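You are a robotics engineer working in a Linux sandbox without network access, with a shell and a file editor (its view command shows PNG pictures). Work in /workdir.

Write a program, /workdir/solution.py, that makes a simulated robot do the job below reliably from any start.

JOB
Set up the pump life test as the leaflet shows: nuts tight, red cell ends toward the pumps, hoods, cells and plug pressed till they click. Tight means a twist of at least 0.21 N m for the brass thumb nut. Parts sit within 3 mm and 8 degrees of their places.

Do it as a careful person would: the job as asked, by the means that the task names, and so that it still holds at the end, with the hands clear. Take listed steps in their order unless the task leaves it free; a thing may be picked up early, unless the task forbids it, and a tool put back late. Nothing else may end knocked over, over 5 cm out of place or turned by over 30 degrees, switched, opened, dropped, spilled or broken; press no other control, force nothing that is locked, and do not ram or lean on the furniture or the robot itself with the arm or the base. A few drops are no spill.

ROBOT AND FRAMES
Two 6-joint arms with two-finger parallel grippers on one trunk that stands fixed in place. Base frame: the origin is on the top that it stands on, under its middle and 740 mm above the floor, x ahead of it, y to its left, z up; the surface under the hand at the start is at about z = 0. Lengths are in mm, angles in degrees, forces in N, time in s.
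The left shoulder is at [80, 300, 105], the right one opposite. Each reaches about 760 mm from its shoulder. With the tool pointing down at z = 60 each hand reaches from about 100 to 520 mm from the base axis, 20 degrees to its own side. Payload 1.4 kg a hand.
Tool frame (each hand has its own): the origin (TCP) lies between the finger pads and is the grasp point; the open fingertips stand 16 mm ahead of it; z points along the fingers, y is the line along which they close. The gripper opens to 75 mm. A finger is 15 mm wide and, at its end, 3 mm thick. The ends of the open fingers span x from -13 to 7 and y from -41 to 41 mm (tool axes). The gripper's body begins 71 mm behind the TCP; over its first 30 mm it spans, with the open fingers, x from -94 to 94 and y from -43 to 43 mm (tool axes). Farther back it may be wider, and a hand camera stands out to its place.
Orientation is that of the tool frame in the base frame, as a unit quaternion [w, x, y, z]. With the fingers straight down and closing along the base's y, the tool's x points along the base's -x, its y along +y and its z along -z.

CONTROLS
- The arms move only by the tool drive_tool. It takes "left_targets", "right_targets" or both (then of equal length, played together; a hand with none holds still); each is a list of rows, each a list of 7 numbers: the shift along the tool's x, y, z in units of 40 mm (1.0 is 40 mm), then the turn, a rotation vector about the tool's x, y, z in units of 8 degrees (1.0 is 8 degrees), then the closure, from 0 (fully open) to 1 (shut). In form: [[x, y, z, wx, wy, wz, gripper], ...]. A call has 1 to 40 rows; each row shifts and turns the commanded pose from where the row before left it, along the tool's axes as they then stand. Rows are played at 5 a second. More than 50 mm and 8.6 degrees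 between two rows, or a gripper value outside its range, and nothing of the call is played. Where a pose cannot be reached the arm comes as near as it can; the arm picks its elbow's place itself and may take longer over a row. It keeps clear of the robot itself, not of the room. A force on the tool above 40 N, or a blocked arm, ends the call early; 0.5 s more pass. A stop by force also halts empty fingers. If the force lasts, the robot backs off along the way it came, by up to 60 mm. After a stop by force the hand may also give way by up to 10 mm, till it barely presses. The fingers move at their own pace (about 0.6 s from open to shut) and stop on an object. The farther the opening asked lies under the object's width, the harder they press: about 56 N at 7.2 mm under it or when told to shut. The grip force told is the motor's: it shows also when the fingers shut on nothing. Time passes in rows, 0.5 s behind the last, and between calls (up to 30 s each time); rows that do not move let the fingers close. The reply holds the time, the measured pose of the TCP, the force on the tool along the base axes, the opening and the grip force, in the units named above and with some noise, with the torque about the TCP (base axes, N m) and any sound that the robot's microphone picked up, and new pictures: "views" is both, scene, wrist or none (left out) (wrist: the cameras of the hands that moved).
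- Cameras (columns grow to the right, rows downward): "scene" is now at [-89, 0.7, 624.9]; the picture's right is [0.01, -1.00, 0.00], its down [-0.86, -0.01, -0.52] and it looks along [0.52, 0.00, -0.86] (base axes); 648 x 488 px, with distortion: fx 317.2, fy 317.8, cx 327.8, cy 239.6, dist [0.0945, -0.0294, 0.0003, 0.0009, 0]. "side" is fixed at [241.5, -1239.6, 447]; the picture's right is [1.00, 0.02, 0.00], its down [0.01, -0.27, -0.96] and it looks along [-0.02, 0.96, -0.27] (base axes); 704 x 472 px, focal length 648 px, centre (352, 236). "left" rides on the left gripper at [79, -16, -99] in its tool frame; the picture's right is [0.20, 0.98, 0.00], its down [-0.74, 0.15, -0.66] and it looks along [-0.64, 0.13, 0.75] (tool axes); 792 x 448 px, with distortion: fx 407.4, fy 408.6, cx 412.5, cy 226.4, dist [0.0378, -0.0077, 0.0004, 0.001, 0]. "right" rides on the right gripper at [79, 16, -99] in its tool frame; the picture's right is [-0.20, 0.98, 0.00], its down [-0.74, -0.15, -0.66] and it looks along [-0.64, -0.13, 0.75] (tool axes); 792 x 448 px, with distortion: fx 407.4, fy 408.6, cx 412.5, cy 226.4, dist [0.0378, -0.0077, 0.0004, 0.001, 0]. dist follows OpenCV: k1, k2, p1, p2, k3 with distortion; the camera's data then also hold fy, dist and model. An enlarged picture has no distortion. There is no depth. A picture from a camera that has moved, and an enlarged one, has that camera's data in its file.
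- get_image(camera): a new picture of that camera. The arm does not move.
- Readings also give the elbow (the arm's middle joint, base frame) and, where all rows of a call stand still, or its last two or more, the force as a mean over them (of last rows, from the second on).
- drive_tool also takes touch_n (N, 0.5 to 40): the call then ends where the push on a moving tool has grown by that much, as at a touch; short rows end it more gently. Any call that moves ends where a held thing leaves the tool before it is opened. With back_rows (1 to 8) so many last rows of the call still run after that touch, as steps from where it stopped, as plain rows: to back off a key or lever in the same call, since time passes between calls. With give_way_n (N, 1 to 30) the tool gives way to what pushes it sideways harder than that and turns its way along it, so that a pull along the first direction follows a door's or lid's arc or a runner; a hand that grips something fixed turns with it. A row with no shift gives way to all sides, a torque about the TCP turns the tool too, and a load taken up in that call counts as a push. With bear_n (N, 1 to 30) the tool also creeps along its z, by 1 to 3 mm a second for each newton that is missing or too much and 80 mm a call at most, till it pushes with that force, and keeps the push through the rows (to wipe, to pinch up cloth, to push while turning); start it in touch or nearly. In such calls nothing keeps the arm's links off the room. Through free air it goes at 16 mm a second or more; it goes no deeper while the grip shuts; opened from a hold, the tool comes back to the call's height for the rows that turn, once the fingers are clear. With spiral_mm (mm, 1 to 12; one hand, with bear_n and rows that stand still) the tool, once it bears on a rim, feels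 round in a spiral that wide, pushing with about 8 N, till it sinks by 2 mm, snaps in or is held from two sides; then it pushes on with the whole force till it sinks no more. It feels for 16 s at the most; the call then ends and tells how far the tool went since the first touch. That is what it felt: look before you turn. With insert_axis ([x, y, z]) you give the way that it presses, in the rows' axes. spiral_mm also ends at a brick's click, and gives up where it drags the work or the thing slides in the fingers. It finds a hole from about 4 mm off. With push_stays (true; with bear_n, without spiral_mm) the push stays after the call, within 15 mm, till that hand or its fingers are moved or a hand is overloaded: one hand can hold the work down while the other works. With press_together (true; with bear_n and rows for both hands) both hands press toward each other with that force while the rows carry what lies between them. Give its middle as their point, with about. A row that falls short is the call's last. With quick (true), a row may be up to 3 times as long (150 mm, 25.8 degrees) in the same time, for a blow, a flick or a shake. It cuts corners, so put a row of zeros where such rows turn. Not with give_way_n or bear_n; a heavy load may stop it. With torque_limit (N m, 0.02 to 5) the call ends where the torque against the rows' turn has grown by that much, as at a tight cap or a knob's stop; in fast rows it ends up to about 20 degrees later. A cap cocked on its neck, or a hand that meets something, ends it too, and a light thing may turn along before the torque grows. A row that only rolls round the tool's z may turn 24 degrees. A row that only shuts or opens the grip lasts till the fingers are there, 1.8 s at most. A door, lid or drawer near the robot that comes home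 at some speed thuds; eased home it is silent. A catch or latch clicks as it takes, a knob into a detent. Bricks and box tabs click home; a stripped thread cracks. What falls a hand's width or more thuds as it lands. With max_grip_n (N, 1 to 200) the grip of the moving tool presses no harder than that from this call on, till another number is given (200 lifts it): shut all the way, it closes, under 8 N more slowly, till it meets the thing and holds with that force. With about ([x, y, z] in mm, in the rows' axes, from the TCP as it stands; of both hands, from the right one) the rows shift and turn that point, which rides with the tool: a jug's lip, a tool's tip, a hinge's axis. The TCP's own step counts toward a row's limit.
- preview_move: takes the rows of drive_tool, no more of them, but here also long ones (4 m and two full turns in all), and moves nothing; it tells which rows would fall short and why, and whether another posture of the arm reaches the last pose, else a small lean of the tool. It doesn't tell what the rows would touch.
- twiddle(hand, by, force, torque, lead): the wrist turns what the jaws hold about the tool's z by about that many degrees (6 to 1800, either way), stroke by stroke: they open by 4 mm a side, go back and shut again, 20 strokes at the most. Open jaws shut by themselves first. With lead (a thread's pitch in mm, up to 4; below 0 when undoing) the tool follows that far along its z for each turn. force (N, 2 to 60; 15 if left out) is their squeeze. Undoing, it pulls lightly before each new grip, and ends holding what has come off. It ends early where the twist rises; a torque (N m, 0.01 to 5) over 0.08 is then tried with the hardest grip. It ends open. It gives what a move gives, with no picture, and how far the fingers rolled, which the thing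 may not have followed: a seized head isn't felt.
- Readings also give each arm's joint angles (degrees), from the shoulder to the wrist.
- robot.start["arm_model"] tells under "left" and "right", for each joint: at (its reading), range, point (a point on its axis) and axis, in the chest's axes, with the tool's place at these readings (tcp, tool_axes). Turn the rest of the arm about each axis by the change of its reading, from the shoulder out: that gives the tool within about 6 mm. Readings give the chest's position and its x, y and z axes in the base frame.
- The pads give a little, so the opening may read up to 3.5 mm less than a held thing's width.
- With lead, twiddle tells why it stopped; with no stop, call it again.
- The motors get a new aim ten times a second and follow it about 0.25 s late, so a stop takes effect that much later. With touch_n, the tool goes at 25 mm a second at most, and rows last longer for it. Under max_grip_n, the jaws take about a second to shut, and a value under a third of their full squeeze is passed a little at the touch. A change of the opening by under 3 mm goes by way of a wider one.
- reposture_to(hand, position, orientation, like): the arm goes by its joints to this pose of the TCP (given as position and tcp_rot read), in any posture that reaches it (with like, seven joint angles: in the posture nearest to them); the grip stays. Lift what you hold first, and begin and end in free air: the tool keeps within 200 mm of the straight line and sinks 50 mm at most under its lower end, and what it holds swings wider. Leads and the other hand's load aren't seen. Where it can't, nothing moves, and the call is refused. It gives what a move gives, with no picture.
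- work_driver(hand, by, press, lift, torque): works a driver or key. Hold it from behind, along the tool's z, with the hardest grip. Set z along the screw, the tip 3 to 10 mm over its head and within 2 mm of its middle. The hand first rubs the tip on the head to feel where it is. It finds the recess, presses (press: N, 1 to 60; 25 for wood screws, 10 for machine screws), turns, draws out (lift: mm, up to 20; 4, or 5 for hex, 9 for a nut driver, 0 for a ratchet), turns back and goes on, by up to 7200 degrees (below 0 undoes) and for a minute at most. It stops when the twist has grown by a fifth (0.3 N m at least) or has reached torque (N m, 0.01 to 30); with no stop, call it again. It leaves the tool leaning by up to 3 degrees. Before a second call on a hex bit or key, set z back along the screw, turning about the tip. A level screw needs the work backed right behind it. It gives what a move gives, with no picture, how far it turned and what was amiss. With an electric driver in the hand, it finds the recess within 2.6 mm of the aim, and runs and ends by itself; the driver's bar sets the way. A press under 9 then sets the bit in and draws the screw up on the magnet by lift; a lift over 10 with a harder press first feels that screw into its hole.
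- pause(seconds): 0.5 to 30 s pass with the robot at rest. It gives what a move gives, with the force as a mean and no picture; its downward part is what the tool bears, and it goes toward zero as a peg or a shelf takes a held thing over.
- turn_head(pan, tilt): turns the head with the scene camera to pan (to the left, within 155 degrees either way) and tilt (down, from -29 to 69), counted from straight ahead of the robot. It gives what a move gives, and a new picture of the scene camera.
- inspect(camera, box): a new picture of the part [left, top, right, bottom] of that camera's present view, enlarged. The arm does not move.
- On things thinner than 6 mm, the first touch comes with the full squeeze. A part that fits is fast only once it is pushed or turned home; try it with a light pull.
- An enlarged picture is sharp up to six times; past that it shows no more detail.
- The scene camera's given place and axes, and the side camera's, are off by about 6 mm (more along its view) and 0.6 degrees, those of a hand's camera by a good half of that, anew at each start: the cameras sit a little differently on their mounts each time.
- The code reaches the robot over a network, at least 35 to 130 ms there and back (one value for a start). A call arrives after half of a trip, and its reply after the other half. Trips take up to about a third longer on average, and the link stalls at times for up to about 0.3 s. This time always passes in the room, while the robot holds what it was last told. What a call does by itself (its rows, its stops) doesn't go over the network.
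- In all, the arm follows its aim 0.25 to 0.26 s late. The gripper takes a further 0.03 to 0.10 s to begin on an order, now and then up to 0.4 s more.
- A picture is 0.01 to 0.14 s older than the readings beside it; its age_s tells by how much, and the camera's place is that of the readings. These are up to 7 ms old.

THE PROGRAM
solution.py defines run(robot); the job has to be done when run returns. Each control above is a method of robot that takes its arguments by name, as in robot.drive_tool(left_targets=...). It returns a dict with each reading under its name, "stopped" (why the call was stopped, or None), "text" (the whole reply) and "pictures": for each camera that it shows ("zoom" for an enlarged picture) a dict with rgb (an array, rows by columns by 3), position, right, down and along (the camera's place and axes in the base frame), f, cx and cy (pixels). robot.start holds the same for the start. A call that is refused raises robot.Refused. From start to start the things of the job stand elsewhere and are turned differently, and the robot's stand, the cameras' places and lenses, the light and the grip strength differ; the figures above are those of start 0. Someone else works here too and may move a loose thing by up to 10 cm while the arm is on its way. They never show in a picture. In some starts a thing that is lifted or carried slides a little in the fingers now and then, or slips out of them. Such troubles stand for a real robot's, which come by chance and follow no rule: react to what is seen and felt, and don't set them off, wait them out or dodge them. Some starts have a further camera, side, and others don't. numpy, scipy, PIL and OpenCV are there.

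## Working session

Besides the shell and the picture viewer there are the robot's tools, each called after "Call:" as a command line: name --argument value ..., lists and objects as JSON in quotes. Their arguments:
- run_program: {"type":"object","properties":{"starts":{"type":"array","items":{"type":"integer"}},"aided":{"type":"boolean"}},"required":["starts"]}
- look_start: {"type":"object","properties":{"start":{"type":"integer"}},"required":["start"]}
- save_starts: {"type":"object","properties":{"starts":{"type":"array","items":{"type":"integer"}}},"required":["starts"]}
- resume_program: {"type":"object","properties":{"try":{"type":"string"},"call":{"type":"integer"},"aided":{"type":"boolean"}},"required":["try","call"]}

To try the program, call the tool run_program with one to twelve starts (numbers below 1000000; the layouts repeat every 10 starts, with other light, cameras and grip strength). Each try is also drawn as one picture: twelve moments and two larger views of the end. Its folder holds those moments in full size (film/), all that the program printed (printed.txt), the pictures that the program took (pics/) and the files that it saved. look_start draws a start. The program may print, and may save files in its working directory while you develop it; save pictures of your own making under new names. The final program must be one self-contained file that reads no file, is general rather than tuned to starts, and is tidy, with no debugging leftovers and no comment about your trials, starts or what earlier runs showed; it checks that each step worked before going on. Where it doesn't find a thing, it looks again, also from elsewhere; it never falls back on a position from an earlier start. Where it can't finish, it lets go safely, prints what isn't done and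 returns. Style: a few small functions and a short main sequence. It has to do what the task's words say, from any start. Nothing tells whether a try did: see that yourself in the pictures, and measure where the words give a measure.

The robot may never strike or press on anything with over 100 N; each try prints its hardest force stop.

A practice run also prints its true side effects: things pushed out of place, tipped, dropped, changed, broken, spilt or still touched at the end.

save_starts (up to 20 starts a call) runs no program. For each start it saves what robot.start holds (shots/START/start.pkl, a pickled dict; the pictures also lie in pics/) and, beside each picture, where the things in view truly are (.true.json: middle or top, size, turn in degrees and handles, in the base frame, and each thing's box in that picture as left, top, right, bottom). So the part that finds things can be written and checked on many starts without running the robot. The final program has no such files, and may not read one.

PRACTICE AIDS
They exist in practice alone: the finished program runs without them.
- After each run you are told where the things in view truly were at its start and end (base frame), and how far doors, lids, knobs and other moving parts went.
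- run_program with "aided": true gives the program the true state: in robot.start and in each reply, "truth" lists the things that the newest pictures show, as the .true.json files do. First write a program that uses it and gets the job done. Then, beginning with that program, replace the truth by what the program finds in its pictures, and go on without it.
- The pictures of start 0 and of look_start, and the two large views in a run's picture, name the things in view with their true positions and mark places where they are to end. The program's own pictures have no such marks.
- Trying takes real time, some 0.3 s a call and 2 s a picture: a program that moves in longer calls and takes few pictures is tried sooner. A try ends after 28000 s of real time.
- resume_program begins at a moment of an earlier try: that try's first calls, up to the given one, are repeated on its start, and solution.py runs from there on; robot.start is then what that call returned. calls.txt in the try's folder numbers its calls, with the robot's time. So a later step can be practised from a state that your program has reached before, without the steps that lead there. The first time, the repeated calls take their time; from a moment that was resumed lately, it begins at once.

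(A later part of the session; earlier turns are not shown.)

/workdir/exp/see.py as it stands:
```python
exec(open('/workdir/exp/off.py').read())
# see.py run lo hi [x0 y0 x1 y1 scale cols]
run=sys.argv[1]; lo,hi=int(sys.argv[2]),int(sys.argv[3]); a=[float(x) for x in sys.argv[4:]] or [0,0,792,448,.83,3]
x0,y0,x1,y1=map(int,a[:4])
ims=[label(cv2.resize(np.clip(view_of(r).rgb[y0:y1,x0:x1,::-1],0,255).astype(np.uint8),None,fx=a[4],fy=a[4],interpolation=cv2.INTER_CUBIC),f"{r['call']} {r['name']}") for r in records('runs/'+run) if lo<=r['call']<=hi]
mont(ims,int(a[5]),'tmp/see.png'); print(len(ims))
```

```bash
cd /workdir && awk -F'[][ ]' '$2>=560 && $2<=675' runs/020_start234/log.txt | cut -c1-230 | head -90
```

```text
[560 725s 720r] drift 0.19 150.05 [0. 0. 0. 0. 0. 0.]
[560 725s 720r] hold pump 0 [0.25 0.87 0.05 1.16 2.38] [0.25 1.29 0.05 1.08 1.62] [0.25 1.13 0.11 0.89 2.59]
[560 725s 720r] line up [ -2.29  13.83 -14.02   3.79   0.63  -0.19]
[561 727s 721r] glide [ -2.01  12.21 -13.73] miss [ -1.68  11.6  -12.77   3.77   0.31  -0.47]
[562 729s 723r]   swing [-96.09 -38.02  67.9  -78.62  24.95  26.12] off [ 0.07 -0.24 -0.66 -3.07  0.71 -0.18] F [ 0.5 -0.2  8.2]
[563 729s 723r] drift 0.2 159.61 [0. 0. 0. 0. 0. 0.]
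[563 729s 723r] hold pump 0 [0.25 0.86 0.04 1.15 2.4 ] [0.25 1.28 0.06 1.07 1.65] [0.25 1.11 0.11 0.86 2.7 ]
[563 729s 723r] line up [ -0.94  15.03 -13.59   3.92   0.21  -0.25]
[564 730s 725r] glide [ -0.83  13.35 -13.31] miss [ -0.34  10.84 -11.75   3.98  -0.36  -0.74]
[565 732s 726r]   swing [-96.09 -38.02  67.9  -78.62  24.95  26.12] off [-0.02 -0.32 -0.57 -2.76  0.39  0.58] F [ 0.2 -2.2  9.7]
[566 732s 727r] drift 0.19 147.33 [0. 0. 0. 0. 0. 0.]
[566 732s 727r] hold pump 0 [0.25 0.86 0.05 1.14 2.42] [0.25 1.26 0.07 1.07 1.66] [0.25 1.1  0.11 0.86 2.7 ]
[566 732s 727r] line up [  1.18  14.14 -12.57   3.89  -0.48  -0.45]
[567 734s 728r] glide [  1.01  12.48 -12.31] miss [  1.23  10.44 -10.8    3.39  -0.43  -0.34]
[568 736s 730r]   swing [-96.09 -38.02  67.9  -78.62  24.95  26.12] off [ 0.02 -0.64 -0.36 -2.52 -0.18  0.16] F [-0.2  0.  11.3]
[569 737s 731r]    REPLY {'left hand out of reach, approached as far as the arm can': "row 4 (row 4: the arm would meet the robot's body; short by 3.0 mm and 0.0 degrees)"} F [ 0.   2.7 16.5] M [ 0.12 -0.03  0.  ] gap 23.4
[569 737s 731r] glide [  1.86  10.41 -28.78] miss [  1.41  11.   -27.48   4.13  -0.41   0.15]
[570 738s 732r]    REPLY {'left hand out of reach, approached as far as the arm can': "row 1 (row 1: the arm would meet the robot's body; short by 11.0 mm and 2.0 degrees)"} F [ 0.6  3.1 16.1] M [ 0.12 -0.02  0.  ] gap 23.4
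[570 738s 732r] push 5 [ -1.45 -11.1   27.36  -4.3    0.35  -0.12] [ 0.6  3.1 16.1] clicks 0
[571 738s 733r]    REPLY {'left hand out of reach, approached as far as the arm can': "row 1 (row 1: the arm would meet the robot's body; short by 11.0 mm and 2.0 degrees)"} F [ 0.8  1.8 15.5] M [ 0.1  -0.05 -0.03] gap 23.4
[571 738s 733r] push 9 [ -1.47 -11.25  27.45  -4.34   0.35  -0.12] [ 0.8  1.8 15.5] clicks 0
[572 739s 733r]    REPLY {'left hand out of reach, approached as far as the arm can': "row 1 (row 1: the arm would meet the robot's body; short by 17.0 mm and 3.0 degrees)"} F [ 0.2  1.9 14.8] M [ 0.03 -0.04  0.01] gap 23.4
[572 739s 733r] push 13 [ -1.46 -11.42  27.39  -4.44   0.33  -0.15] [ 0.2  1.9 14.8] clicks 0
[573 740s 734r]    REPLY {'left hand out of reach, approached as far as the arm can': "row 1 (row 1: the arm would meet the robot's body; short by 14.0 mm and 2.0 degrees)"} F [-0.3  1.6 14.5] M [ 0.07 -0.08  0.04] gap 23.4
[573 740s 734r] push 4 [ -1.46 -11.57  27.57  -4.54   0.34  -0.05] [-0.3  1.6 14.5] clicks 0
[573 740s 734r] PRESSED pump False 13 [ -1.6  -13.52  27.89  -4.54   0.34  -0.05]
[573 740s 734r] FAILED something is in the way of the pump ['fit_all', 'carry_out', 'put_down']
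[574 742s 735r] glide [ 0.01  0.03 29.98] miss [  1.92 -11.38  27.38  -5.79  -0.27   0.83]
[575 742s 736r]    REPLY {'left hand out of reach, approached as far as the arm can': "row 1 (row 1: the arm would meet the robot's body; short by 8.0 mm and 2.0 degrees)"} F [-1.9  1.7 13.9] M [0.12 0.06 0.01] gap 23.4
[575 742s 736r]   swing [-95.94 -38.2   64.27 -73.68  23.73  26.  ] off [ 0.58  1.4  -0.56 -0.04 -0.68 -0.22] F [-1.9  1.7 13.9]
[598 742s 742r] FAILED withdraw the left arm has no free way
[623 742s 750r] FAILED withdraw the left arm has no free way
[624 742s 750r] travel [ 95. -20.  15.  -8.   0.   0.] rows 25 spare [ 1.   14.83 30.  ]
[625 754s 754r] FAILED withdraw the left arm did not arrive
[626 754s 755r] travel [ 14.55   3.49  41.11 -27.56 -21.32  42.83] rows 12 spare [ 1. 30.  8.]
[627 757s 758r] FAILED withdraw the left arm did not arrive
[628 757s 758r] travel [ 95. -20.  15.  -8.   0.   0.] rows 12 spare [ 1.  8. 30.]
[629 760s 760r] FAILED withdraw the left arm did not arrive
[632 760s 763r] parts [('pump', 409, 322), ('pump', 410, 262), ('bar', 428, 41), ('nut', 146, -316), ('nut', 271, -288), ('hood', 189, -151), ('hood', 112, -45), ('hood', 150, -225), ('hood', 98, -125), ('cell', 408, -151), ('cell
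[633 760s 764r] travel [-52.19  23.06 -10.5  -15.91  -2.95 -18.22] rows 24 spare [ 1.   30.    8.14]
[635 767s 769r] travel [-49.23  26.67 -11.11 -18.88  -2.93  18.81] rows 8 spare [1.   8.14 4.28]
[637 769s 776r] travel [-51.47  10.99   9.46 -23.7   -2.95 -37.01] rows 10 spare [ 1.    4.28 18.99]
[639 774s 779r] travel [-45.37  15.46   8.58 -27.25  -2.89  36.89] rows 13 spare [ 1.   18.99 11.75]
[641 778s 781r] travel [-77.14  37.15 -46.61 -14.62  -2.78 -40.31] rows 18 spare [ 1.   11.75 14.96]
[643 782s 784r] travel [ 95. -20.  15.  -8.   0.   0.] rows 33 spare [ 1.   14.96 30.  ]
[644 789s 790r] FAILED the left arm did not arrive ['fit_all', 'search', '<genexpr>', 'look_round', 'park', 'travel', 'travel']
[645 789s 791r] travel [ 21.58  -8.44  51.47 -35.23 -27.26  66.8 ] rows 12 spare [ 1. 30.  8.]
[646 792s 793r] FAILED withdraw the left arm did not arrive
[655 792s 800r] travel [-38.44 -15.78  56.46 -38.93  24.02 -79.9 ] rows 37 spare [-0.57  8.    8.  ]
[656 804s 806r] FAILED withdraw the left arm did not arrive
[657 804s 806r] travel [ 95. -20.  15.  -8.   0.   0.] rows 30 spare [ 1.  8. 30.]
[658 810s 811r] FAILED withdraw the left arm did not arrive
[659 810s 811r] travel [ 23.55 -26.15  62.56 -42.65 -28.93  97.92] rows 12 spare [ 1.   30.    7.99]
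[660 814s 813r] FAILED withdraw the left arm did not arrive
[661 814s 813r] travel [ 95. -20.  15.  -8.   0.   0.] rows 12 spare [ 1.    7.99 30.  ]
[662 816s 815r] FAILED withdraw the left arm did not arrive
[665 816s 818r] parts [('pump', 409, 322), ('pump', 410, 262), ('bar', 428, 41), ('nut', 146, -316), ('nut', 271, -288), ('hood', 189, -151), ('hood', 112, -45), ('hood', 150, -225), ('hood', 98, -125), ('cell', 408, -151), ('cell
[666 816s 819r] travel [-52.19  23.06 -10.5  -15.91  -2.95 -18.22] rows 24 spare [ 1.   30.    8.14]
[668 823s 823r] travel [-49.23  26.67 -11.11 -18.88  -2.93  18.81] rows 8 spare [1.   8.14 4.28]
[669 826s 826r] stray 0.96 50.0 [384.8  -10.28  12.63] [0.17 0.99 0.  ]
[670 826s 828r] travel [ 95. -20.  15.  -8.   0.   0.] rows 22 spare [ 1.    4.28 30.  ]
[671 832s 831r] FAILED the left arm did not arrive ['fit_all', 'search', 'examine', 'look_round', 'park', 'travel', 'travel']
[672 832s 832r] travel [-38.4  -30.17  64.3  -41.61 -29.66 100.16] rows 18 spare [ 1.   30.    7.99]
[673 837s 835r] FAILED withdraw the left arm did not arrive
[673 837s 837r] FAILED withdraw the left arm has no free way
[674 837s 838r] travel [ 95. -20.  15.  -8.   0.   0.] rows 18 spare [ 1.    7.99 30.  ]
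[675 843s 841r] FAILED withdraw the left arm did not arrive
```

```bash
cd /workdir && awk -F'[][ ]' '$2>=530 && $2<=560' runs/020_start234/log.txt | cut -c1-230 | tail -22; python3 exp/see.py 020_start234 550 632 0 0 792 600 .6 3
```

```text
[541 688s 696r] travel [-95. -20.  15.  -8.   0.   0.] rows 36 spare [ 1.   10.14 30.  ]
[543 698s 701r]   swing [-95. -20.  15.  -8.   0.   0.] off [ 0.22  0.35 -0.29  0.17 -0.23 -0.25] F [-0.4 -2.2  0.9]
[544 698s 701r] may left [209.06 280.27  21.96] [-45.47  -8.32  42.33 -13.82  17.23 -39.1 ] True True
[545 698s 702r] may left [113.43  56.38  26.96] [-96.14 -37.58  67.65 -78.49  24.98  25.96] True True
[545 698s 702r] MOVE pump left False 7.28 [208.64 303.88  14.64] [115.15  53.4    2.48] lean 62.79
[546 698s 702r] travel [-45.47  -8.32  42.33 -13.82  17.23 -39.1 ] rows 26 spare [ 2.35 30.   16.35]
[548 706s 705r]   swing [-45.47  -8.32  42.33 -13.82  17.23 -39.1 ] off [ 0.52  0.07 -0.48  0.08 -0.09 -0.18] F [ 1.6 -2.2  0.9]
[549 706s 706r] refind pump 0.59 57.34 moved [ 1.07  1.94 -0.26  0.8  -0.01 -0.6 ] z 14.38
[550 707s 706r]   settle 1.3 [-0.71  2.29 -1.53  1.08  0.03 -0.96] [-0.6   0.18  0.88 -0.26  0.81 -0.09]
[551 709s 707r]   swing [-45.55  -8.09  42.69 -14.    17.98 -39.38] off [ 0.21  0.2   0.09 -0.03 -0.07 -0.22] F [ 0.1  1.  -0.2]
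[551 709s 707r]   settle 0.31 [-0.   -0.58  0.47 -0.11 -0.28 -0.05] [-0.22 -0.18 -0.05  0.03  0.04  0.22]
[552 711s 708r] glide [ -0.    -0.58 -61.53] miss [ 0.62 -1.65 -0.95 -0.21 -0.25 -0.25]
[552 711s 708r]   settle 1.87 [ 0.62 -1.65 -1.95 -0.21 -0.25 -0.25] [-0.2   0.24  0.1  -0.68  0.04  0.1 ]
[553 713s 709r]   settle 0.17 [-0.12 -0.13 -0.2   0.23  0.02 -0.45] [-0.23  0.08  0.1  -0.06  0.16 -0.03]
[554 715s 710r] gripped pump 23.4 35.6 [ 0.03 -0.25  0.25 -0.24 -0.07  0.35]
[555 716s 711r] glide [ 0.  0. 18.] miss [-0.21  0.08  1.57 -0.04 -0.03  0.18]
[556 716s 712r] travel [-96.09 -38.02  67.9  -78.62  24.95  26.12] rows 20 spare [1.   6.72 7.97]
[558 723s 717r]   swing [-96.09 -38.02  67.9  -78.62  24.95  26.12] off [-0.44 -1.04 -1.45 -0.77  1.71 -0.22] F [0.4 2.5 5.3]
[559 725s 719r]   swing [-96.09 -38.02  67.9  -78.62  24.95  26.12] off [ 0.16 -0.71 -0.58 -2.76  0.79 -0.69] F [-0.2  1.3  8.8]
[560 725s 720r] drift 0.19 150.05 [0. 0. 0. 0. 0. 0.]
[560 725s 720r] hold pump 0 [0.25 0.87 0.05 1.16 2.38] [0.25 1.29 0.05 1.08 1.62] [0.25 1.13 0.11 0.89 2.59]
[560 725s 720r] line up [ -2.29  13.83 -14.02   3.79   0.63  -0.19]
6
```

View /workdir/runs/020_start234/film.png

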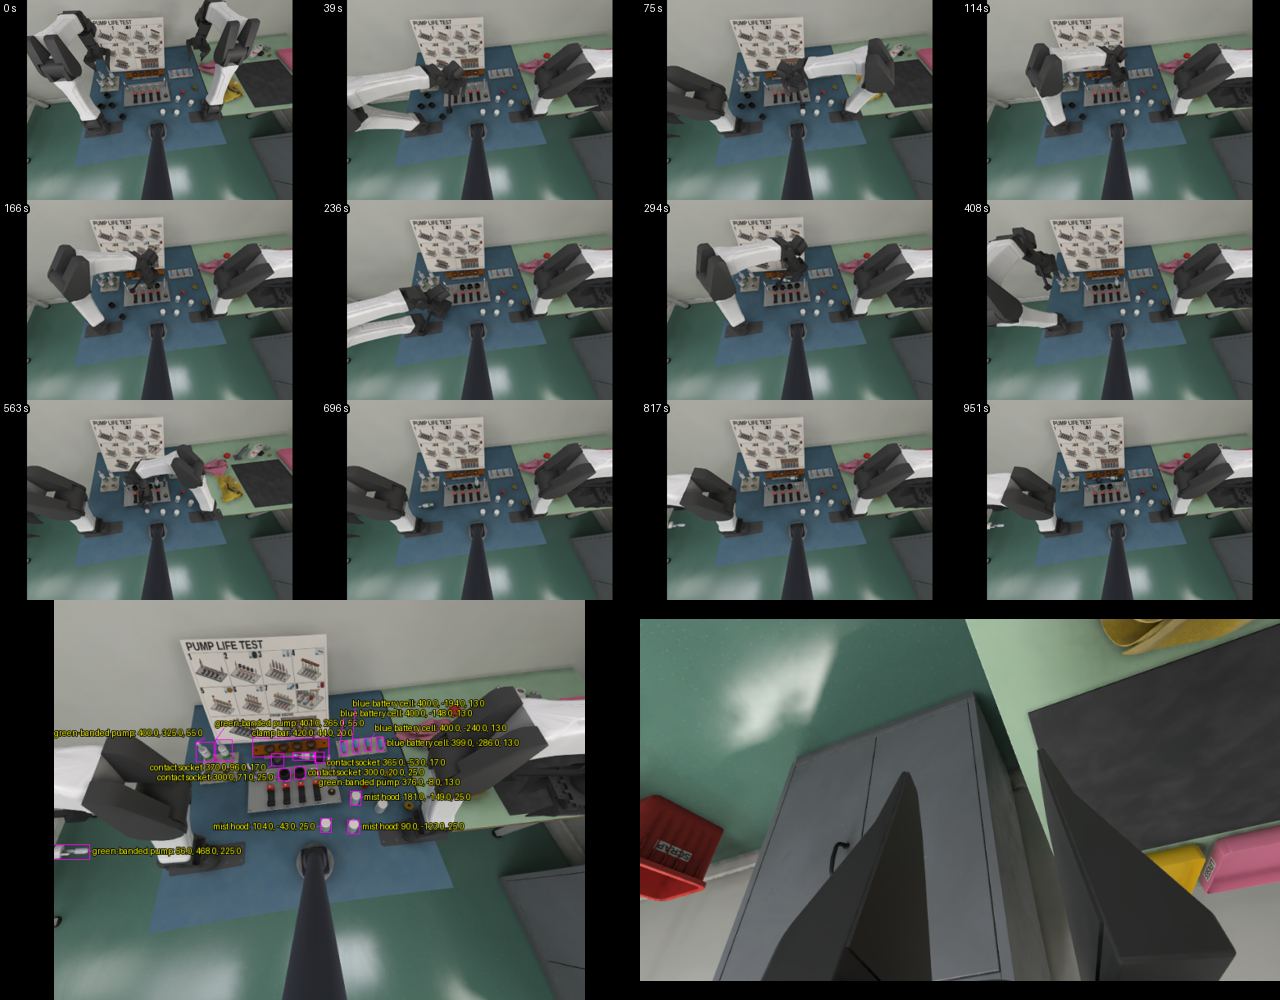

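View /workdir/tmp/see.png

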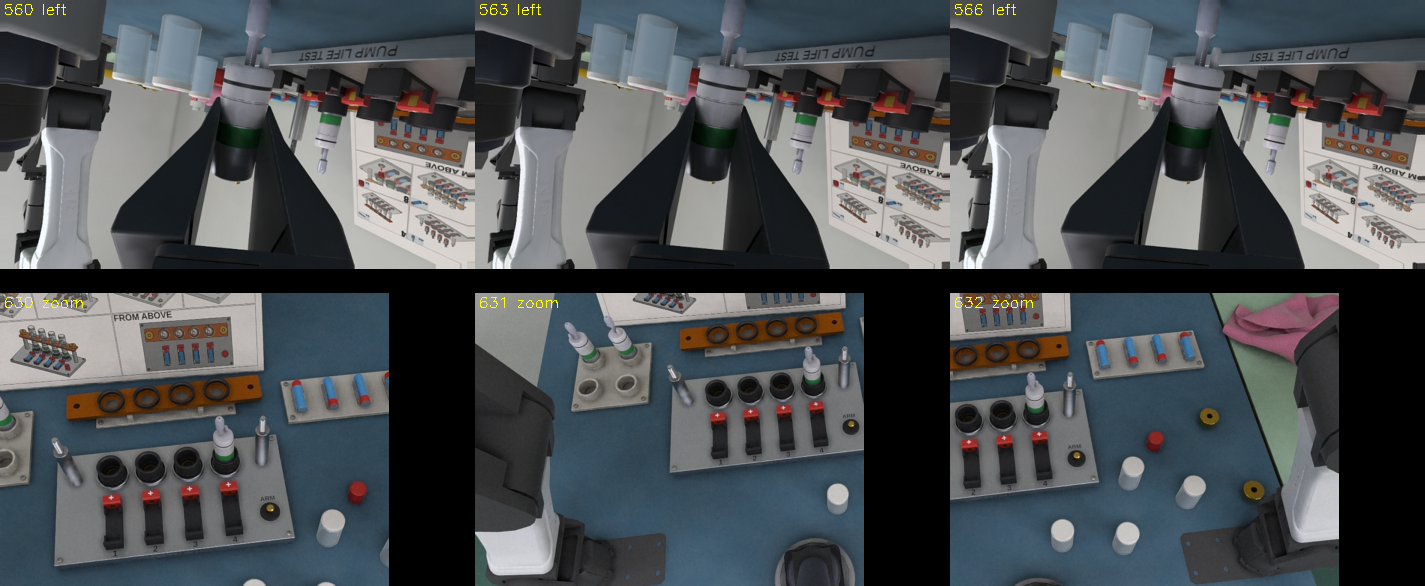

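```bash
cd /workdir && awk -F'[][ ]' '$2>=762 && $2<=801' runs/020_start230/log.txt | cut -c1-200 | head -40; python3 exp/see.py 020_start230 758 782 0 0 792 600 .6 3
```

```text
[762 1080s 939r] parts [('bar', 465, 3), ('nut', 138, -238), ('nut', 290, -347), ('hood', 170, -168), ('hood', 285, -190), ('hood', 230, -290), ('hood', 116, -132), ('cell', 447, -192), ('cell', 446, 
[762 1080s 939r] MOVE bar right True 4.4 [465.25   2.6   14.  ] [346.6   1.5  80. ] lean 22.0
[763 1080s 939r] travel [ 32.88  55.23 -50.45 -13.23  20.53  65.04] rows 30 spare [ 1.   30.   13.33]
[764 1088s 942r] FAILED the right arm did not arrive ['fit_all', 'carry_out', 'take', 'reach', 'travel', 'travel']
[765 1088s 942r] travel [-95. -20.  15.  -8.   0.   0.] rows 30 spare [ 1.   13.33 30.  ]
[767 1096s 945r]   swing [-95. -20.  15.  -8.   0.   0.] off [-0.09  0.57 -0.18 -0.15  0.02  0.19] F [-0.5 -0.5 -0.5]
[770 1096s 949r] parts [('bar', 465, 3), ('nut', 138, -238), ('nut', 290, -347), ('hood', 170, -168), ('hood', 285, -190), ('hood', 230, -290), ('hood', 116, -132), ('cell', 447, -192), ('cell', 446, 
[770 1096s 949r] MOVE bar right True 6.4 [465.25   2.6   14.  ] [346.6   1.5  80. ] lean 22.0
[771 1096s 950r] travel [ 32.88  55.23 -50.45 -13.23  20.53  65.04] rows 30 spare [ 1.   30.   13.33]
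[773 1106s 953r]   swing [ 32.88  55.23 -50.45 -13.23  20.53  65.04] off [-0.13 -1.18  1.54 -0.49 -0.4  -0.06] F [-3.2 -1.9 -1.1]
[774 1109s 954r]   swing [ 32.88  55.23 -50.45 -13.23  20.53  65.04] off [-0.11  0.58 -0.71 -0.03 -0.14 -0.01] F [4.  0.8 1.2]
[775 1109s 955r] refind bar 0.95 927.3 moved [ 0.3  -0.61  0.07  0.01 -0.02 -0.05] z 14.2
[776 1110s 956r]   settle 1.17 [-2.12 -0.62  1.75  0.    0.15  0.11] [-0.07 -0.59  0.73  0.03  0.16  0.07]
[777 1112s 956r]   settle 0.56 [-0.07  0.15  2.75  0.16 -0.38  0.1 ] [-0.08 -0.59  0.54 -0.31 -0.06  0.07]
[778 1113s 957r] glide [ -0.07   0.15 -19.05] miss [-0.12  0.42  6.98  0.25 -0.53  0.1 ]
[778 1113s 957r]   settle 5.0 [-0.12  0.42  5.98  0.25 -0.53  0.1 ] [ 0.03 -0.77  0.15  0.08 -0.13  0.03]
[779 1115s 958r]   settle 3.13 [ 0.14 -0.09  3.76  0.11 -0.66  0.18] [-0.02 -0.9   0.85 -0.49 -0.25  0.16]
[780 1117s 958r]   settle 1.36 [ 0.15  0.17  1.62  0.1  -0.49  0.16] [ 0.12 -0.64  0.82 -0.61 -0.17  0.13]
[781 1119s 959r]   settle 0.92 [ 1.27  0.86  0.57  0.08 -0.47  0.25] [-0.05 -0.05 -0.03 -0.29 -0.16  0.22]
[782 1121s 960r] gripped bar 41.5 33.5 [-2.21 -1.49  0.51 -0.34  0.85 -0.16]
[783 1122s 961r] glide [ 0.  0. 18.] miss [-2.12 -1.93 -9.64 -0.73  1.03 -0.02]
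[784 1122s 962r] travel [ 41.74  25.48 -20.04 -18.8   17.24  46.87] rows 8 spare [ 1.   27.86 12.97]
[786 1127s 964r]   swing [ 41.74  25.48 -20.04 -18.8   17.24  46.87] off [-0.19 -0.06 -0.23 -0.04  0.36  0.28] F [-0.7 -0.2 -2. ]
[787 1127s 965r] drift 0.95 325.0 [ 0.83 -0.58  0.4  -0.22 -0.    0.05]
[787 1127s 965r] hold bar 0 [ 0.91  0.48 -0.06 -1.18  0.14] [ 0.91  0.53 -0.04 -1.27  0.16] [ 0.91  0.55 -0.03 -1.31  0.17]
[787 1127s 965r] line up [-1.88  1.14 -3.13 -0.09 -0.04 -0.19]
[787 1127s 965r]   settle 4.38 [-2.86  0.11 -4.03  1.54 -1.86 -0.15] [ 0.36 -3.29  6.06 -5.3  -0.24 -0.48]
[788 1129s 967r]   swing [ 41.86  22.   -14.19 -24.02  17.42  46.61] off [-0.12 -0.15 -0.64  0.01  0.17 -0.17] F [ 2.   0.7 -1.4]
[788 1129s 967r]   settle 3.29 [-1.35 -0.79 -4.64 -0.63  0.35  0.2 ] [ 0.15  0.24  0.58 -0.09 -0.21  0.13]
[789 1131s 968r]   settle 1.11 [ 0.08  0.27 -3.1  -0.39 -0.01  0.16] [ 0.03  0.26  0.26 -0.25 -0.28  0.11]
[790 1133s 969r]   settle 0.72 [-0.26 -0.01 -1.08 -0.31 -0.09  0.07] [ 0.11  0.07  0.08 -0.02 -0.3   0.01]
[791 1136s 971r] DIP bar 0 7.26 [ 0.47 -0.34 17.74 -0.54  1.03 -0.07]
[792 1137s 972r] glide [ -0.68   0.23 -17.78] miss [-0.93  1.3  -0.43  0.1  -0.19  0.16]
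[793 1139s 973r] push 5 [ 0.16 -1.15 -0.38 -0.26  0.18 -0.05] [2.6 0.4 5.1] clicks 0
[793 1139s 973r] PRESSED bar True 5 [ 0.13 -1.21 -0.4  -0.26  0.18 -0.05]
[796 1142s 975r] glide [ 0.67  0.33 23.21] miss [ 2.78  2.01  5.41  0.9  -0.88 -0.05]
[797 1142s 976r] drift 0.52 446.12 [ 0.02 -0.2   0.7  -0.04  0.01  0.01]
[797 1142s 976r] SEATED bar 0.95 [-0.16 -0.88  1.4  -0.06 -0.01  0.02] 764.16
[798 1142s 976r] travel [-95. -20.  15.  -8.   0.   0.] rows 28 spare [ 1.   11.65 30.  ]
[800 1151s 979r]   swing [-95. -20.  15.  -8.   0.   0.] off [-0.02 -0.19 -1.07  0.33 -0.43  0.17] F [ 0.1 -0.2 -0.4]
7
```

View /workdir/tmp/see.png

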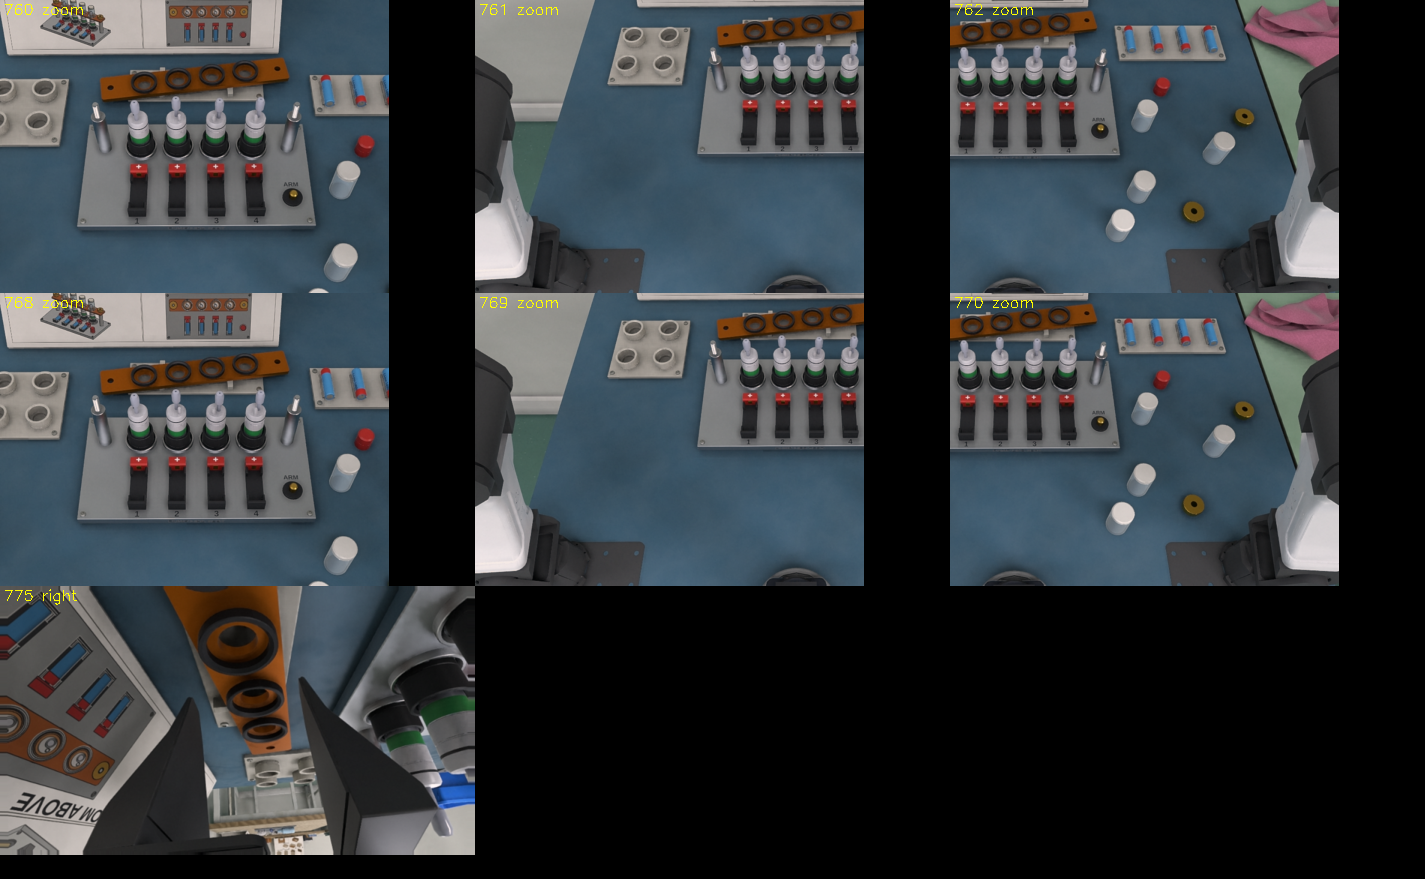

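```bash
cd /workdir && awk -F'[][ ]' '$2>=560 && $2<=670' runs/020_start235/log.txt | grep -v -E "travel|swing" | cut -c1-200 | head -50; python3 exp/see.py 020_start235 644 669 0 0 792 600 .6 3
```

```text
[560 796s 761r]    REPLY {'heard': 'thud'} F [ 0.5  1.2 -0.5] M [-0.01  0.01 -0.04] gap 27.7
[560 796s 761r] DROP pump 9 14 [359.77  76.8  122.92]
[568 805s 769r] parts [('pump', 455, 266), ('bar', 475, 48), ('nut', 375, -310), ('nut', 108, -151), ('hood', 363, -165), ('hood', 205, -154), ('hood', 130, -221), ('hood', 112, -57), ('cell', 453, -1
[572 813s 774r] drift 0.73 753.2 [-0.28 -0.24  0.17  0.01 -0.01  0.05]
[572 813s 774r] SEATED pump 0.15 [ 0.54  0.28  1.16 -0.    0.   -0.  ] 18.43
[576 816s 777r] drift 0.62 703.08 [-0.15  0.19  0.21  0.   -0.   -0.07]
[576 816s 777r] SEATED pump 0.08 [ 0.02 -0.37  1.84  0.    0.    0.  ] 9.86
[576 816s 780r] stray 0.94 34.0 [408.97  34.95  16.27] [ 0.13 -0.99  0.01]
[580 823s 784r] drift 0.72 672.22 [-0.39 -0.33  0.21  0.19 -0.01  0.03]
[580 823s 784r] examine 0.88 76.8 [405.25  81.47  13.13] [ 0.14 -0.99  0.01] [ 2.5   0.29 -2.81 -0.21  0.83  0.1 ]
[584 827s 787r] drift 0.53 321.1 [ 0.69  1.85 -0.11 -0.31  0.24 -0.2 ]
[584 827s 787r] examine 0.9 74.0 [405.1   82.35  13.35] [ 0.13 -0.99  0.01] [-0.15  0.88  0.22 -0.21  1.21 -0.26]
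[588 830s 791r] drift 0.54 375.97 [ 0.26  0.7  -0.3  -0.    0.24 -0.04]
[588 830s 791r] examine 0.94 74.0 [405.6   81.59  12.28] [ 0.13 -0.99  0.  ] [ 0.5  -0.76 -1.07  0.69 -2.96  0.15]
[591 838s 795r] MOVE pump left True 1.44 [454.67 266.01   8.  ] [353.85  71.51  18.  ] lean 22.0
[595 845s 799r] refind pump 0.91 115.0 moved [-0.84 -0.36  0.    0.   -0.   -0.01] z 8.3
[596 846s 799r]   settle 0.97 [-1.32 -1.32 -1.31  0.12  0.16 -0.16] [-0.28 -0.12  0.43 -0.12  0.14  0.08]
[597 848s 800r] glide [ -1.32  -1.32 -63.31] miss [ 0.38 -1.14 -0.58  0.01  0.22 -0.01]
[597 848s 800r]   settle 1.46 [ 0.38 -1.14 -1.58  0.01  0.22 -0.01] [-0.    0.33 -0.17  0.03 -0.01  0.17]
[598 850s 801r]   settle 0.43 [-0.07 -0.45 -0.43  0.21  0.16 -0.18] [ 0.01  0.17 -0.14  0.18  0.17 -0.1 ]
[599 852s 802r] gripped pump 23.4 34.9 [ 0.17  0.56  0.58 -0.17 -0.18  0.2 ]
[600 854s 803r] glide [ 0.  0. 18.] miss [ 1.16  0.04  3.52  0.01 -0.38  0.02]
[604 859s 809r] drift 0.79 783.74 [-0.27  0.18  0.34  0.09 -0.1   0.11]
[604 859s 809r] hold pump 0 [ 0.89 -0.14  0.19 -0.05  0.26] [ 0.89 -0.06  0.15 -0.31  0.12] [ 0.88 -0.17  0.32  1.58  1.8 ]
[604 859s 809r] line up [-0.43 -1.14  1.03 -0.75 -0.4  -0.39]
[604 859s 809r]   settle 1.92 [-0.9  -0.    0.16 -1.4  -1.34 -0.4 ] [ 0.19 -1.87  2.61 -2.57 -0.5  -0.41]
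[605 861s 811r]   settle 1.17 [ 0.62  0.39  1.17 -0.02 -0.19  0.01] [ 0.06 -0.11 -0.11  0.08  0.08 -0.08]
[606 863s 812r]   settle 1.15 [-0.4   0.29  1.23 -0.09  0.12  0.14] [-0.05 -0.07 -0.17  0.28 -0.11  0.12]
[607 865s 814r]   settle 0.81 [-0.17  0.1   1.33 -0.08  0.12  0.04] [ 0.05  0.   -0.29  0.35 -0.14  0.03]
[608 867s 815r] DIP pump 0 3.92 [-0.1   0.72 16.08  0.34  0.23 -0.04]
[609 869s 817r] glide [ -0.13  -0.39 -16.11] miss [ 0.39 -0.79 -0.16 -0.08  0.1   0.07]
[610 870s 818r] push 5 [-0.64  1.05  0.02  0.15 -0.05 -0.12] [-0.7 -0.7  4.8] clicks 0
[610 870s 818r] PRESSED pump True 5 [-0.6   1.19  0.01  0.15 -0.05 -0.12]
[613 875s 820r] glide [-0.15  0.12 62.62] miss [ 1.09 -0.21  1.2   0.02  0.07  0.04]
[614 875s 821r] drift 0.68 573.94 [ 0.79  0.75 -0.54 -0.18  0.19  0.03]
[614 875s 821r] SEATED pump 0.89 [ 0.41  0.6  -0.22 -0.    0.   -0.  ] 120.0
[620 882s 828r] parts [('bar', 475, 48), ('nut', 109, -151), ('nut', 375, -309), ('hood', 363, -165), ('hood', 205, -154), ('hood', 130, -221), ('hood', 112, -57), ('cell', 453, -147), ('cell', 452, -
[624 890s 833r] drift 0.83 788.07 [-0.14  0.01  0.07 -0.07 -0.1   0.07]
[624 890s 833r] SEATED pump 0.12 [ 0.26  0.57 -0.85 -0.    0.   -0.  ] 13.11
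[628 893s 835r] drift 0.62 686.32 [-0.1  -0.06  0.    0.   -0.15 -0.19]
[628 893s 835r] SEATED pump 0.06 [ 0.02  0.01  0.79 -0.    0.   -0.  ] 6.72
[628 893s 838r] stray 0.98 30.51 [402.3   72.64  17.63] [-0.1   0.99 -0.01]
[632 900s 842r] drift 0.8 705.27 [-0.17  0.06  0.34  0.05 -0.    0.1 ]
[632 900s 842r] examine 0.54 45.58 [411.92  26.48  13.16] [-0.1   0.99 -0.03] [ 4.86  0.23 -5.05 -0.73 -3.62  0.17]
[636 904s 845r] drift 0.46 430.19 [-0.3  -0.28  0.27 -0.06 -0.25 -0.12]
[636 904s 845r] examine 0.62 48.0 [412.13  26.25  12.9 ] [-0.1   0.99 -0.03] [ 0.22 -0.22 -0.26  0.34 -0.73  0.01]
[640 908s 847r] drift 0.62 411.42 [-0.42  0.22  0.14 -0.01 -0.14 -0.15]
[640 908s 847r] examine 0.57 53.82 [412.08  26.51  13.27] [-0.1   0.99 -0.03] [-0.06  0.26  0.37  0.38 -5.41 -0.05]
[643 915s 851r] FAILED no pump can be gripped ['fit_all', 'next_move']
[646 915s 855r] parts [('bar', 475, 48), ('nut', 108, -150), ('nut', 375, -309), ('hood', 363, -165), ('hood', 205, -154), ('hood', 130, -221), ('hood', 112, -57), ('cell', 453, -147), ('cell', 452, -
8
```

View /workdir/tmp/see.png

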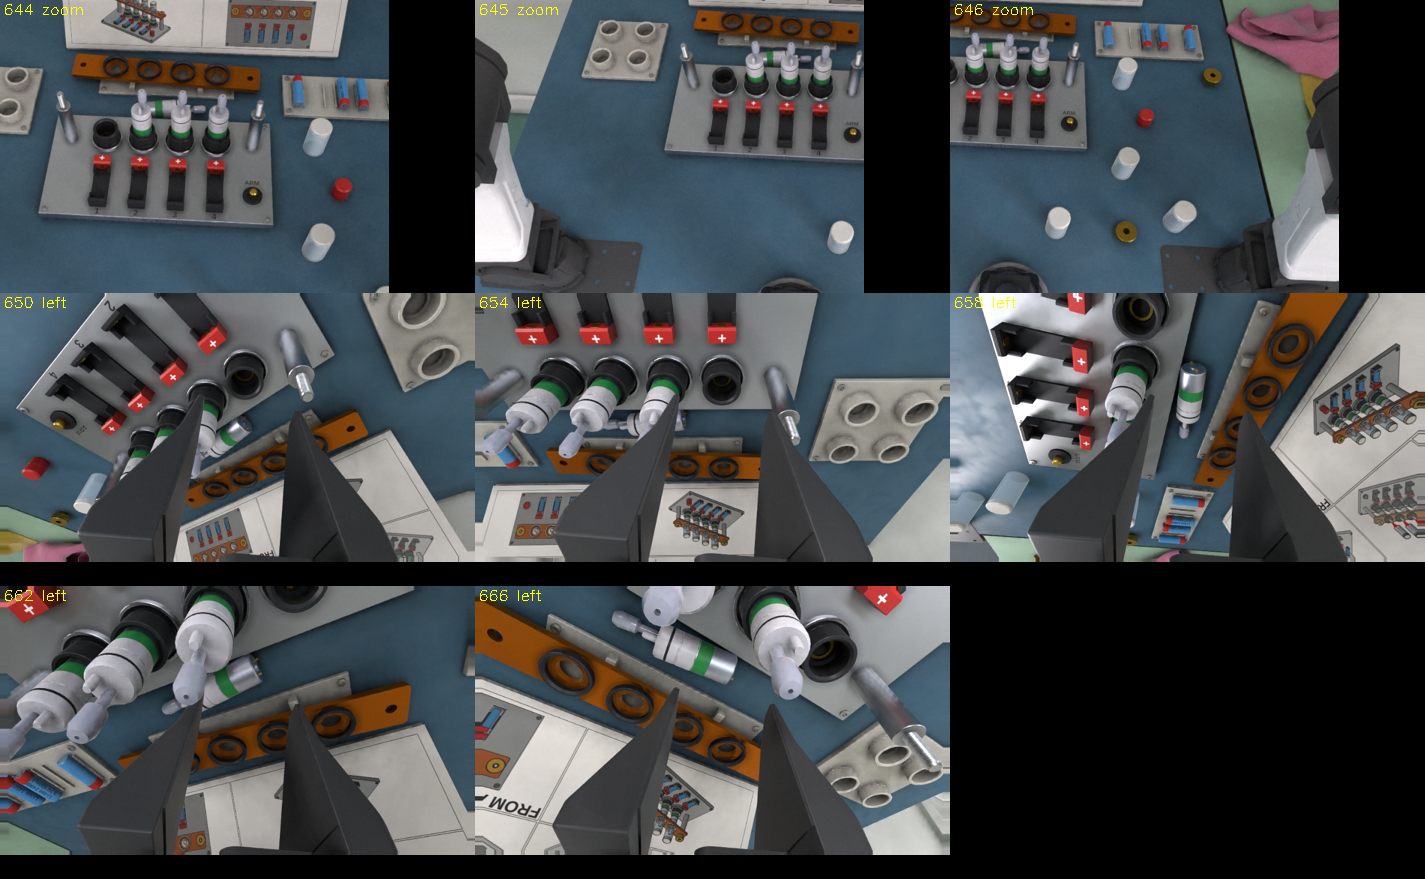

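```bash
cd /workdir && awk -F'[][ ]' '$2>=722 && $2<=762' runs/020_start232/log.txt | grep -v -E "travel|swing" | cut -c1-200 | head -20; python3 exp/see.py 020_start236 668 720 0 0 792 600 .45 4
```

```text
[722 1027s 920r]    REPLY {'heard': 'thud'} F [-1.2 -0.5 -1.4] M [-0.02 -0.05 -0.03] gap 45.1
[722 1027s 920r] DROP bar 6 9 [345.56  -6.34 135.6 ]
[730 1038s 928r] parts [('nut', 318, -368), ('nut', 208, -360), ('hood', 347, -196), ('hood', 235, -273), ('hood', 312, -306), ('hood', 176, -191), ('cell', 446, -199), ('cell', 445, -245), ('cell', 4
[734 1045s 932r] drift 0.5 484.14 [-0.7   1.4   0.75 -0.22 -0.12 -0.06]
[734 1045s 932r] SEATED bar 0.06 [-0.62  1.3   0.37  0.   -0.    0.15] 31.07
[738 1048s 934r] drift 0.64 491.54 [-0.3   1.08  0.47 -0.1  -0.15  0.07]
[738 1048s 934r] SEATED bar 0.14 [ 0.11 -0.43  2.49  0.   -0.    0.2 ] 47.42
[742 1052s 937r] drift 0.63 768.87 [-0.31  0.53  0.4  -0.11 -0.17  0.02]
[746 1056s 940r] drift 0.62 567.35 [-0.74  0.59  1.19 -0.28 -0.25  0.01]
[746 1056s 941r] stray 0.82 169.22 [392.41 -15.24  15.07] [0.42 0.01 0.91]
[750 1062s 945r] drift 0.41 346.01 [0. 0. 0. 0. 0. 0.]
[750 1062s 945r] examine 0.8 222.0 [389.45 -15.43   8.06] [0.42 0.01 0.91] [-0.51 -0.13 -1.67  0.39  0.21 -0.05]
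[754 1066s 947r] drift 0.52 419.47 [-0.33  1.54 -0.14 -0.15 -0.02 -0.07]
[754 1066s 947r] examine 0.83 175.11 [389.79 -14.7    8.66] [0.42 0.01 0.91] [ 0.34  0.73  0.61 -0.15  0.   -0.  ]
[758 1069s 949r] drift 0.68 582.39 [-0.61  1.01  1.39 -0.31 -0.19  0.05]
[758 1069s 949r] examine 0.84 271.94 [390.18 -14.85   8.81] [0.42 0.01 0.91] [ 0.4  -0.14  0.15 -0.04 -0.27  0.09]
[761 1077s 954r] FAILED no bar can be gripped ['fit_all', 'next_move']
13
```

View /workdir/tmp/see.png

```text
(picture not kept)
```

```bash
cd /workdir && cat exp/off.py exp/right1.py exp/stray3.py tools/ed.py
```

```text
import glob
for f in sorted(glob.glob('/workdir/src/[a-z]_*.py')): exec(compile(open(f).read(),f,'exec'))
exec(open('/workdir/exp/dev.py').read())
def note(*a): pass
def note_view(*a): pass
def note_reply(*a): pass
def pieces(P): return [Piece(*p[1:]) for p in P]
def records(run):
    out=[]; f=open(run+'/views.pkl','rb')
    while True:
        try: out.append(pickle.load(f))
        except EOFError: break
    for name in ('zoom','left','right'):
        files=[p for p in sorted(glob.glob(f'{run}/pics/*_{name}.png'),key=lambda p:int(p.split('/')[-1].split('_')[0])) if '/000_' not in p]
        rs=[r for r in out if r['name']==name]
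        files=files[-len(rs):] if rs else []
        for r,p in zip(rs,files): r['file']=p; r['n']=int(p.split('/')[-1].split('_')[0])
    return out
def view_of(r):
    v=View(load(r['file']),r['balance']); v.pose=r['pose']; v.rec=r
    if r['mount'] is not None:
        v.hand=r['pose']@inv(r['mount']); _,rims,roots=finger_pieces(r['gap']); v.blockers=[(v.hand,rims+roots)]
    return v
def truth(s):
    return json.load(open(f'/workdir/shots/{s%10}/pics/000_scene.true.json'))['things']

class Rb:
    start=pickle.load(open('/workdir/shots/0/start.pkl','rb')); n=0
    def preview_move(**k): Rb.n+=1; assert len(list(k.values())[0])<=40; return dict(text='every row is in reach')
K={k.name:k for k in KINDS}
def bench_at(r):
    b=Bench(Rb); b.fixture=r['fixture']
    for n,c in r['seats'].items():
        while len(b.open_seats[K[n]])>c: b.fill_seat(K[n])
    b.parts=[Part(K[n],p) for n,p in r['parts']]
    b.trays=[(b.fixture@pose([160,0,0]),BAR.tray)]+[(b.fixture@pose([x,y,0]),PUMP.tray) for x in (80,140) for y in (220,280)]
    return b
def parked_arms(b):
    arms=[Arm(Rb,b,n) for n in ('left','right')]
    for a in arms: a.aim=a.joints=PARKED*[a.side,1,1,1,1,1]; a.opening=50
    return arms
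exec(open('/workdir/exp/off.py').read())
import time
def lying(kind,mid,axis):
    z=np.array(axis,float); z/=norm(z); x=np.cross([0.01,0,1],z); x/=norm(x); A=np.c_[x,np.cross(z,x),z]
    return pose(np.array(mid)-A@kind.bulk.mean(0),A)
def chain(b,kind,T):
    arms=parked_arms(b); part=Part(kind,T,True); b.parts.append(part); line=''
    for i in range(5):
        t=time.time(); Rb.n=0
        for a in arms: a.verdicts={}
        m=righting_move(arms,part,part.pose) if kind.round and tilt_of(part.pose)>25 else usual_move(arms,[part])
        if not m.arm: line+=' NONE %.0fs'%(time.time()-t); break
        h0,h1=part.pose@m.grasp,m.goal@m.grasp
        line+='\n   [%s %s c%.1f along %.0f lean %.0f->%.0f tilt %.0f p%d %.0fs]'%(m.arm.name[0],'seat' if m.final else m.goal[:2,3].round(),m.cost,apply(m.grasp,PAD)[2],np.degrees(np.arcsin(-h0[2,0])),np.degrees(np.arcsin(-h1[2,0])),tilt_of(m.goal),Rb.n,time.time()-t)
        if m.final: break
        part.pose=m.goal
    b.parts.remove(part); return line
if __name__=='__main__':
  for s,call,mid,axis in ((220,334,(412,97,12.5),(.25,-.97,0)),(222,238,(413,203,18.5),(.13,-.99,0)),(222,418,(413,203,18.5),(.13,-.99,0))):
    r=[r for r in records(f'runs/017_start{s}') if r['call']==call][0]; b=bench_at(r)
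    print(s,call,chain(b,PUMP,lying(PUMP,mid,axis)),flush=True)
  for k in (SOCKET,PUMP,NUT,HOOD,PLUG):
    for axes in (turn([0,90,0]),turn([90,0,0]),DOWN):
        b=bench_at(r); b.open_seats[k]=list(k.seats[-1:])
        if k is SOCKET: b.assembly=list(FIXTURE)
        print(k.name,axes[:,2],chain(b,k,k.resting(axes,np.array([200,130,0]))),flush=True)
exec(open('/workdir/exp/off.py').read())
import time
for s,lo,hi in ((220,301,319),(222,383,420)):
    rs=[r for r in records(f'runs/017_start{s}') if lo<=r['call']<=hi]; b=bench_at(rs[-1])
    for k in (SOCKET,PUMP,HOOD) if s==220 else [PUMP]:
        print('==',s,k.name)
        for r in rs:
            v=view_of(r); t=time.time(); fits=stray_sightings(v,k,b.trays+b.things(),b.known(k)); u=[]
            for f in fits:
                if all(norm(k.middle(f.pose)-k.middle(g.pose))>12 for g in u): u.append(f)
            if u or time.time()-t>10: print(r['call'],r['name'],'%.0fs'%(time.time()-t),len(u),*['| %.2f %d %s %.0f'%(f.support,f.count,k.middle(f.pose).round(),tilt_of(f.pose)) for f in u[:3]],flush=True)
def sub(path, *pairs):
    path='/workdir/src/'+path; s=open(path).read()
    for a,b in zip(pairs[::2],pairs[1::2]):
        if isinstance(a,tuple):
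            assert s.count(a[0])==1,(path,a[0],s.count(a[0])); i=s.index(a[0]); j=s.index(a[1],i+1) if a[1] else len(s); s=s[:i]+b+s[j:]
        else:
            assert s.count(a)==1,(path,a,s.count(a)); s=s.replace(a,b)
    open(path,'w').write(s)
```

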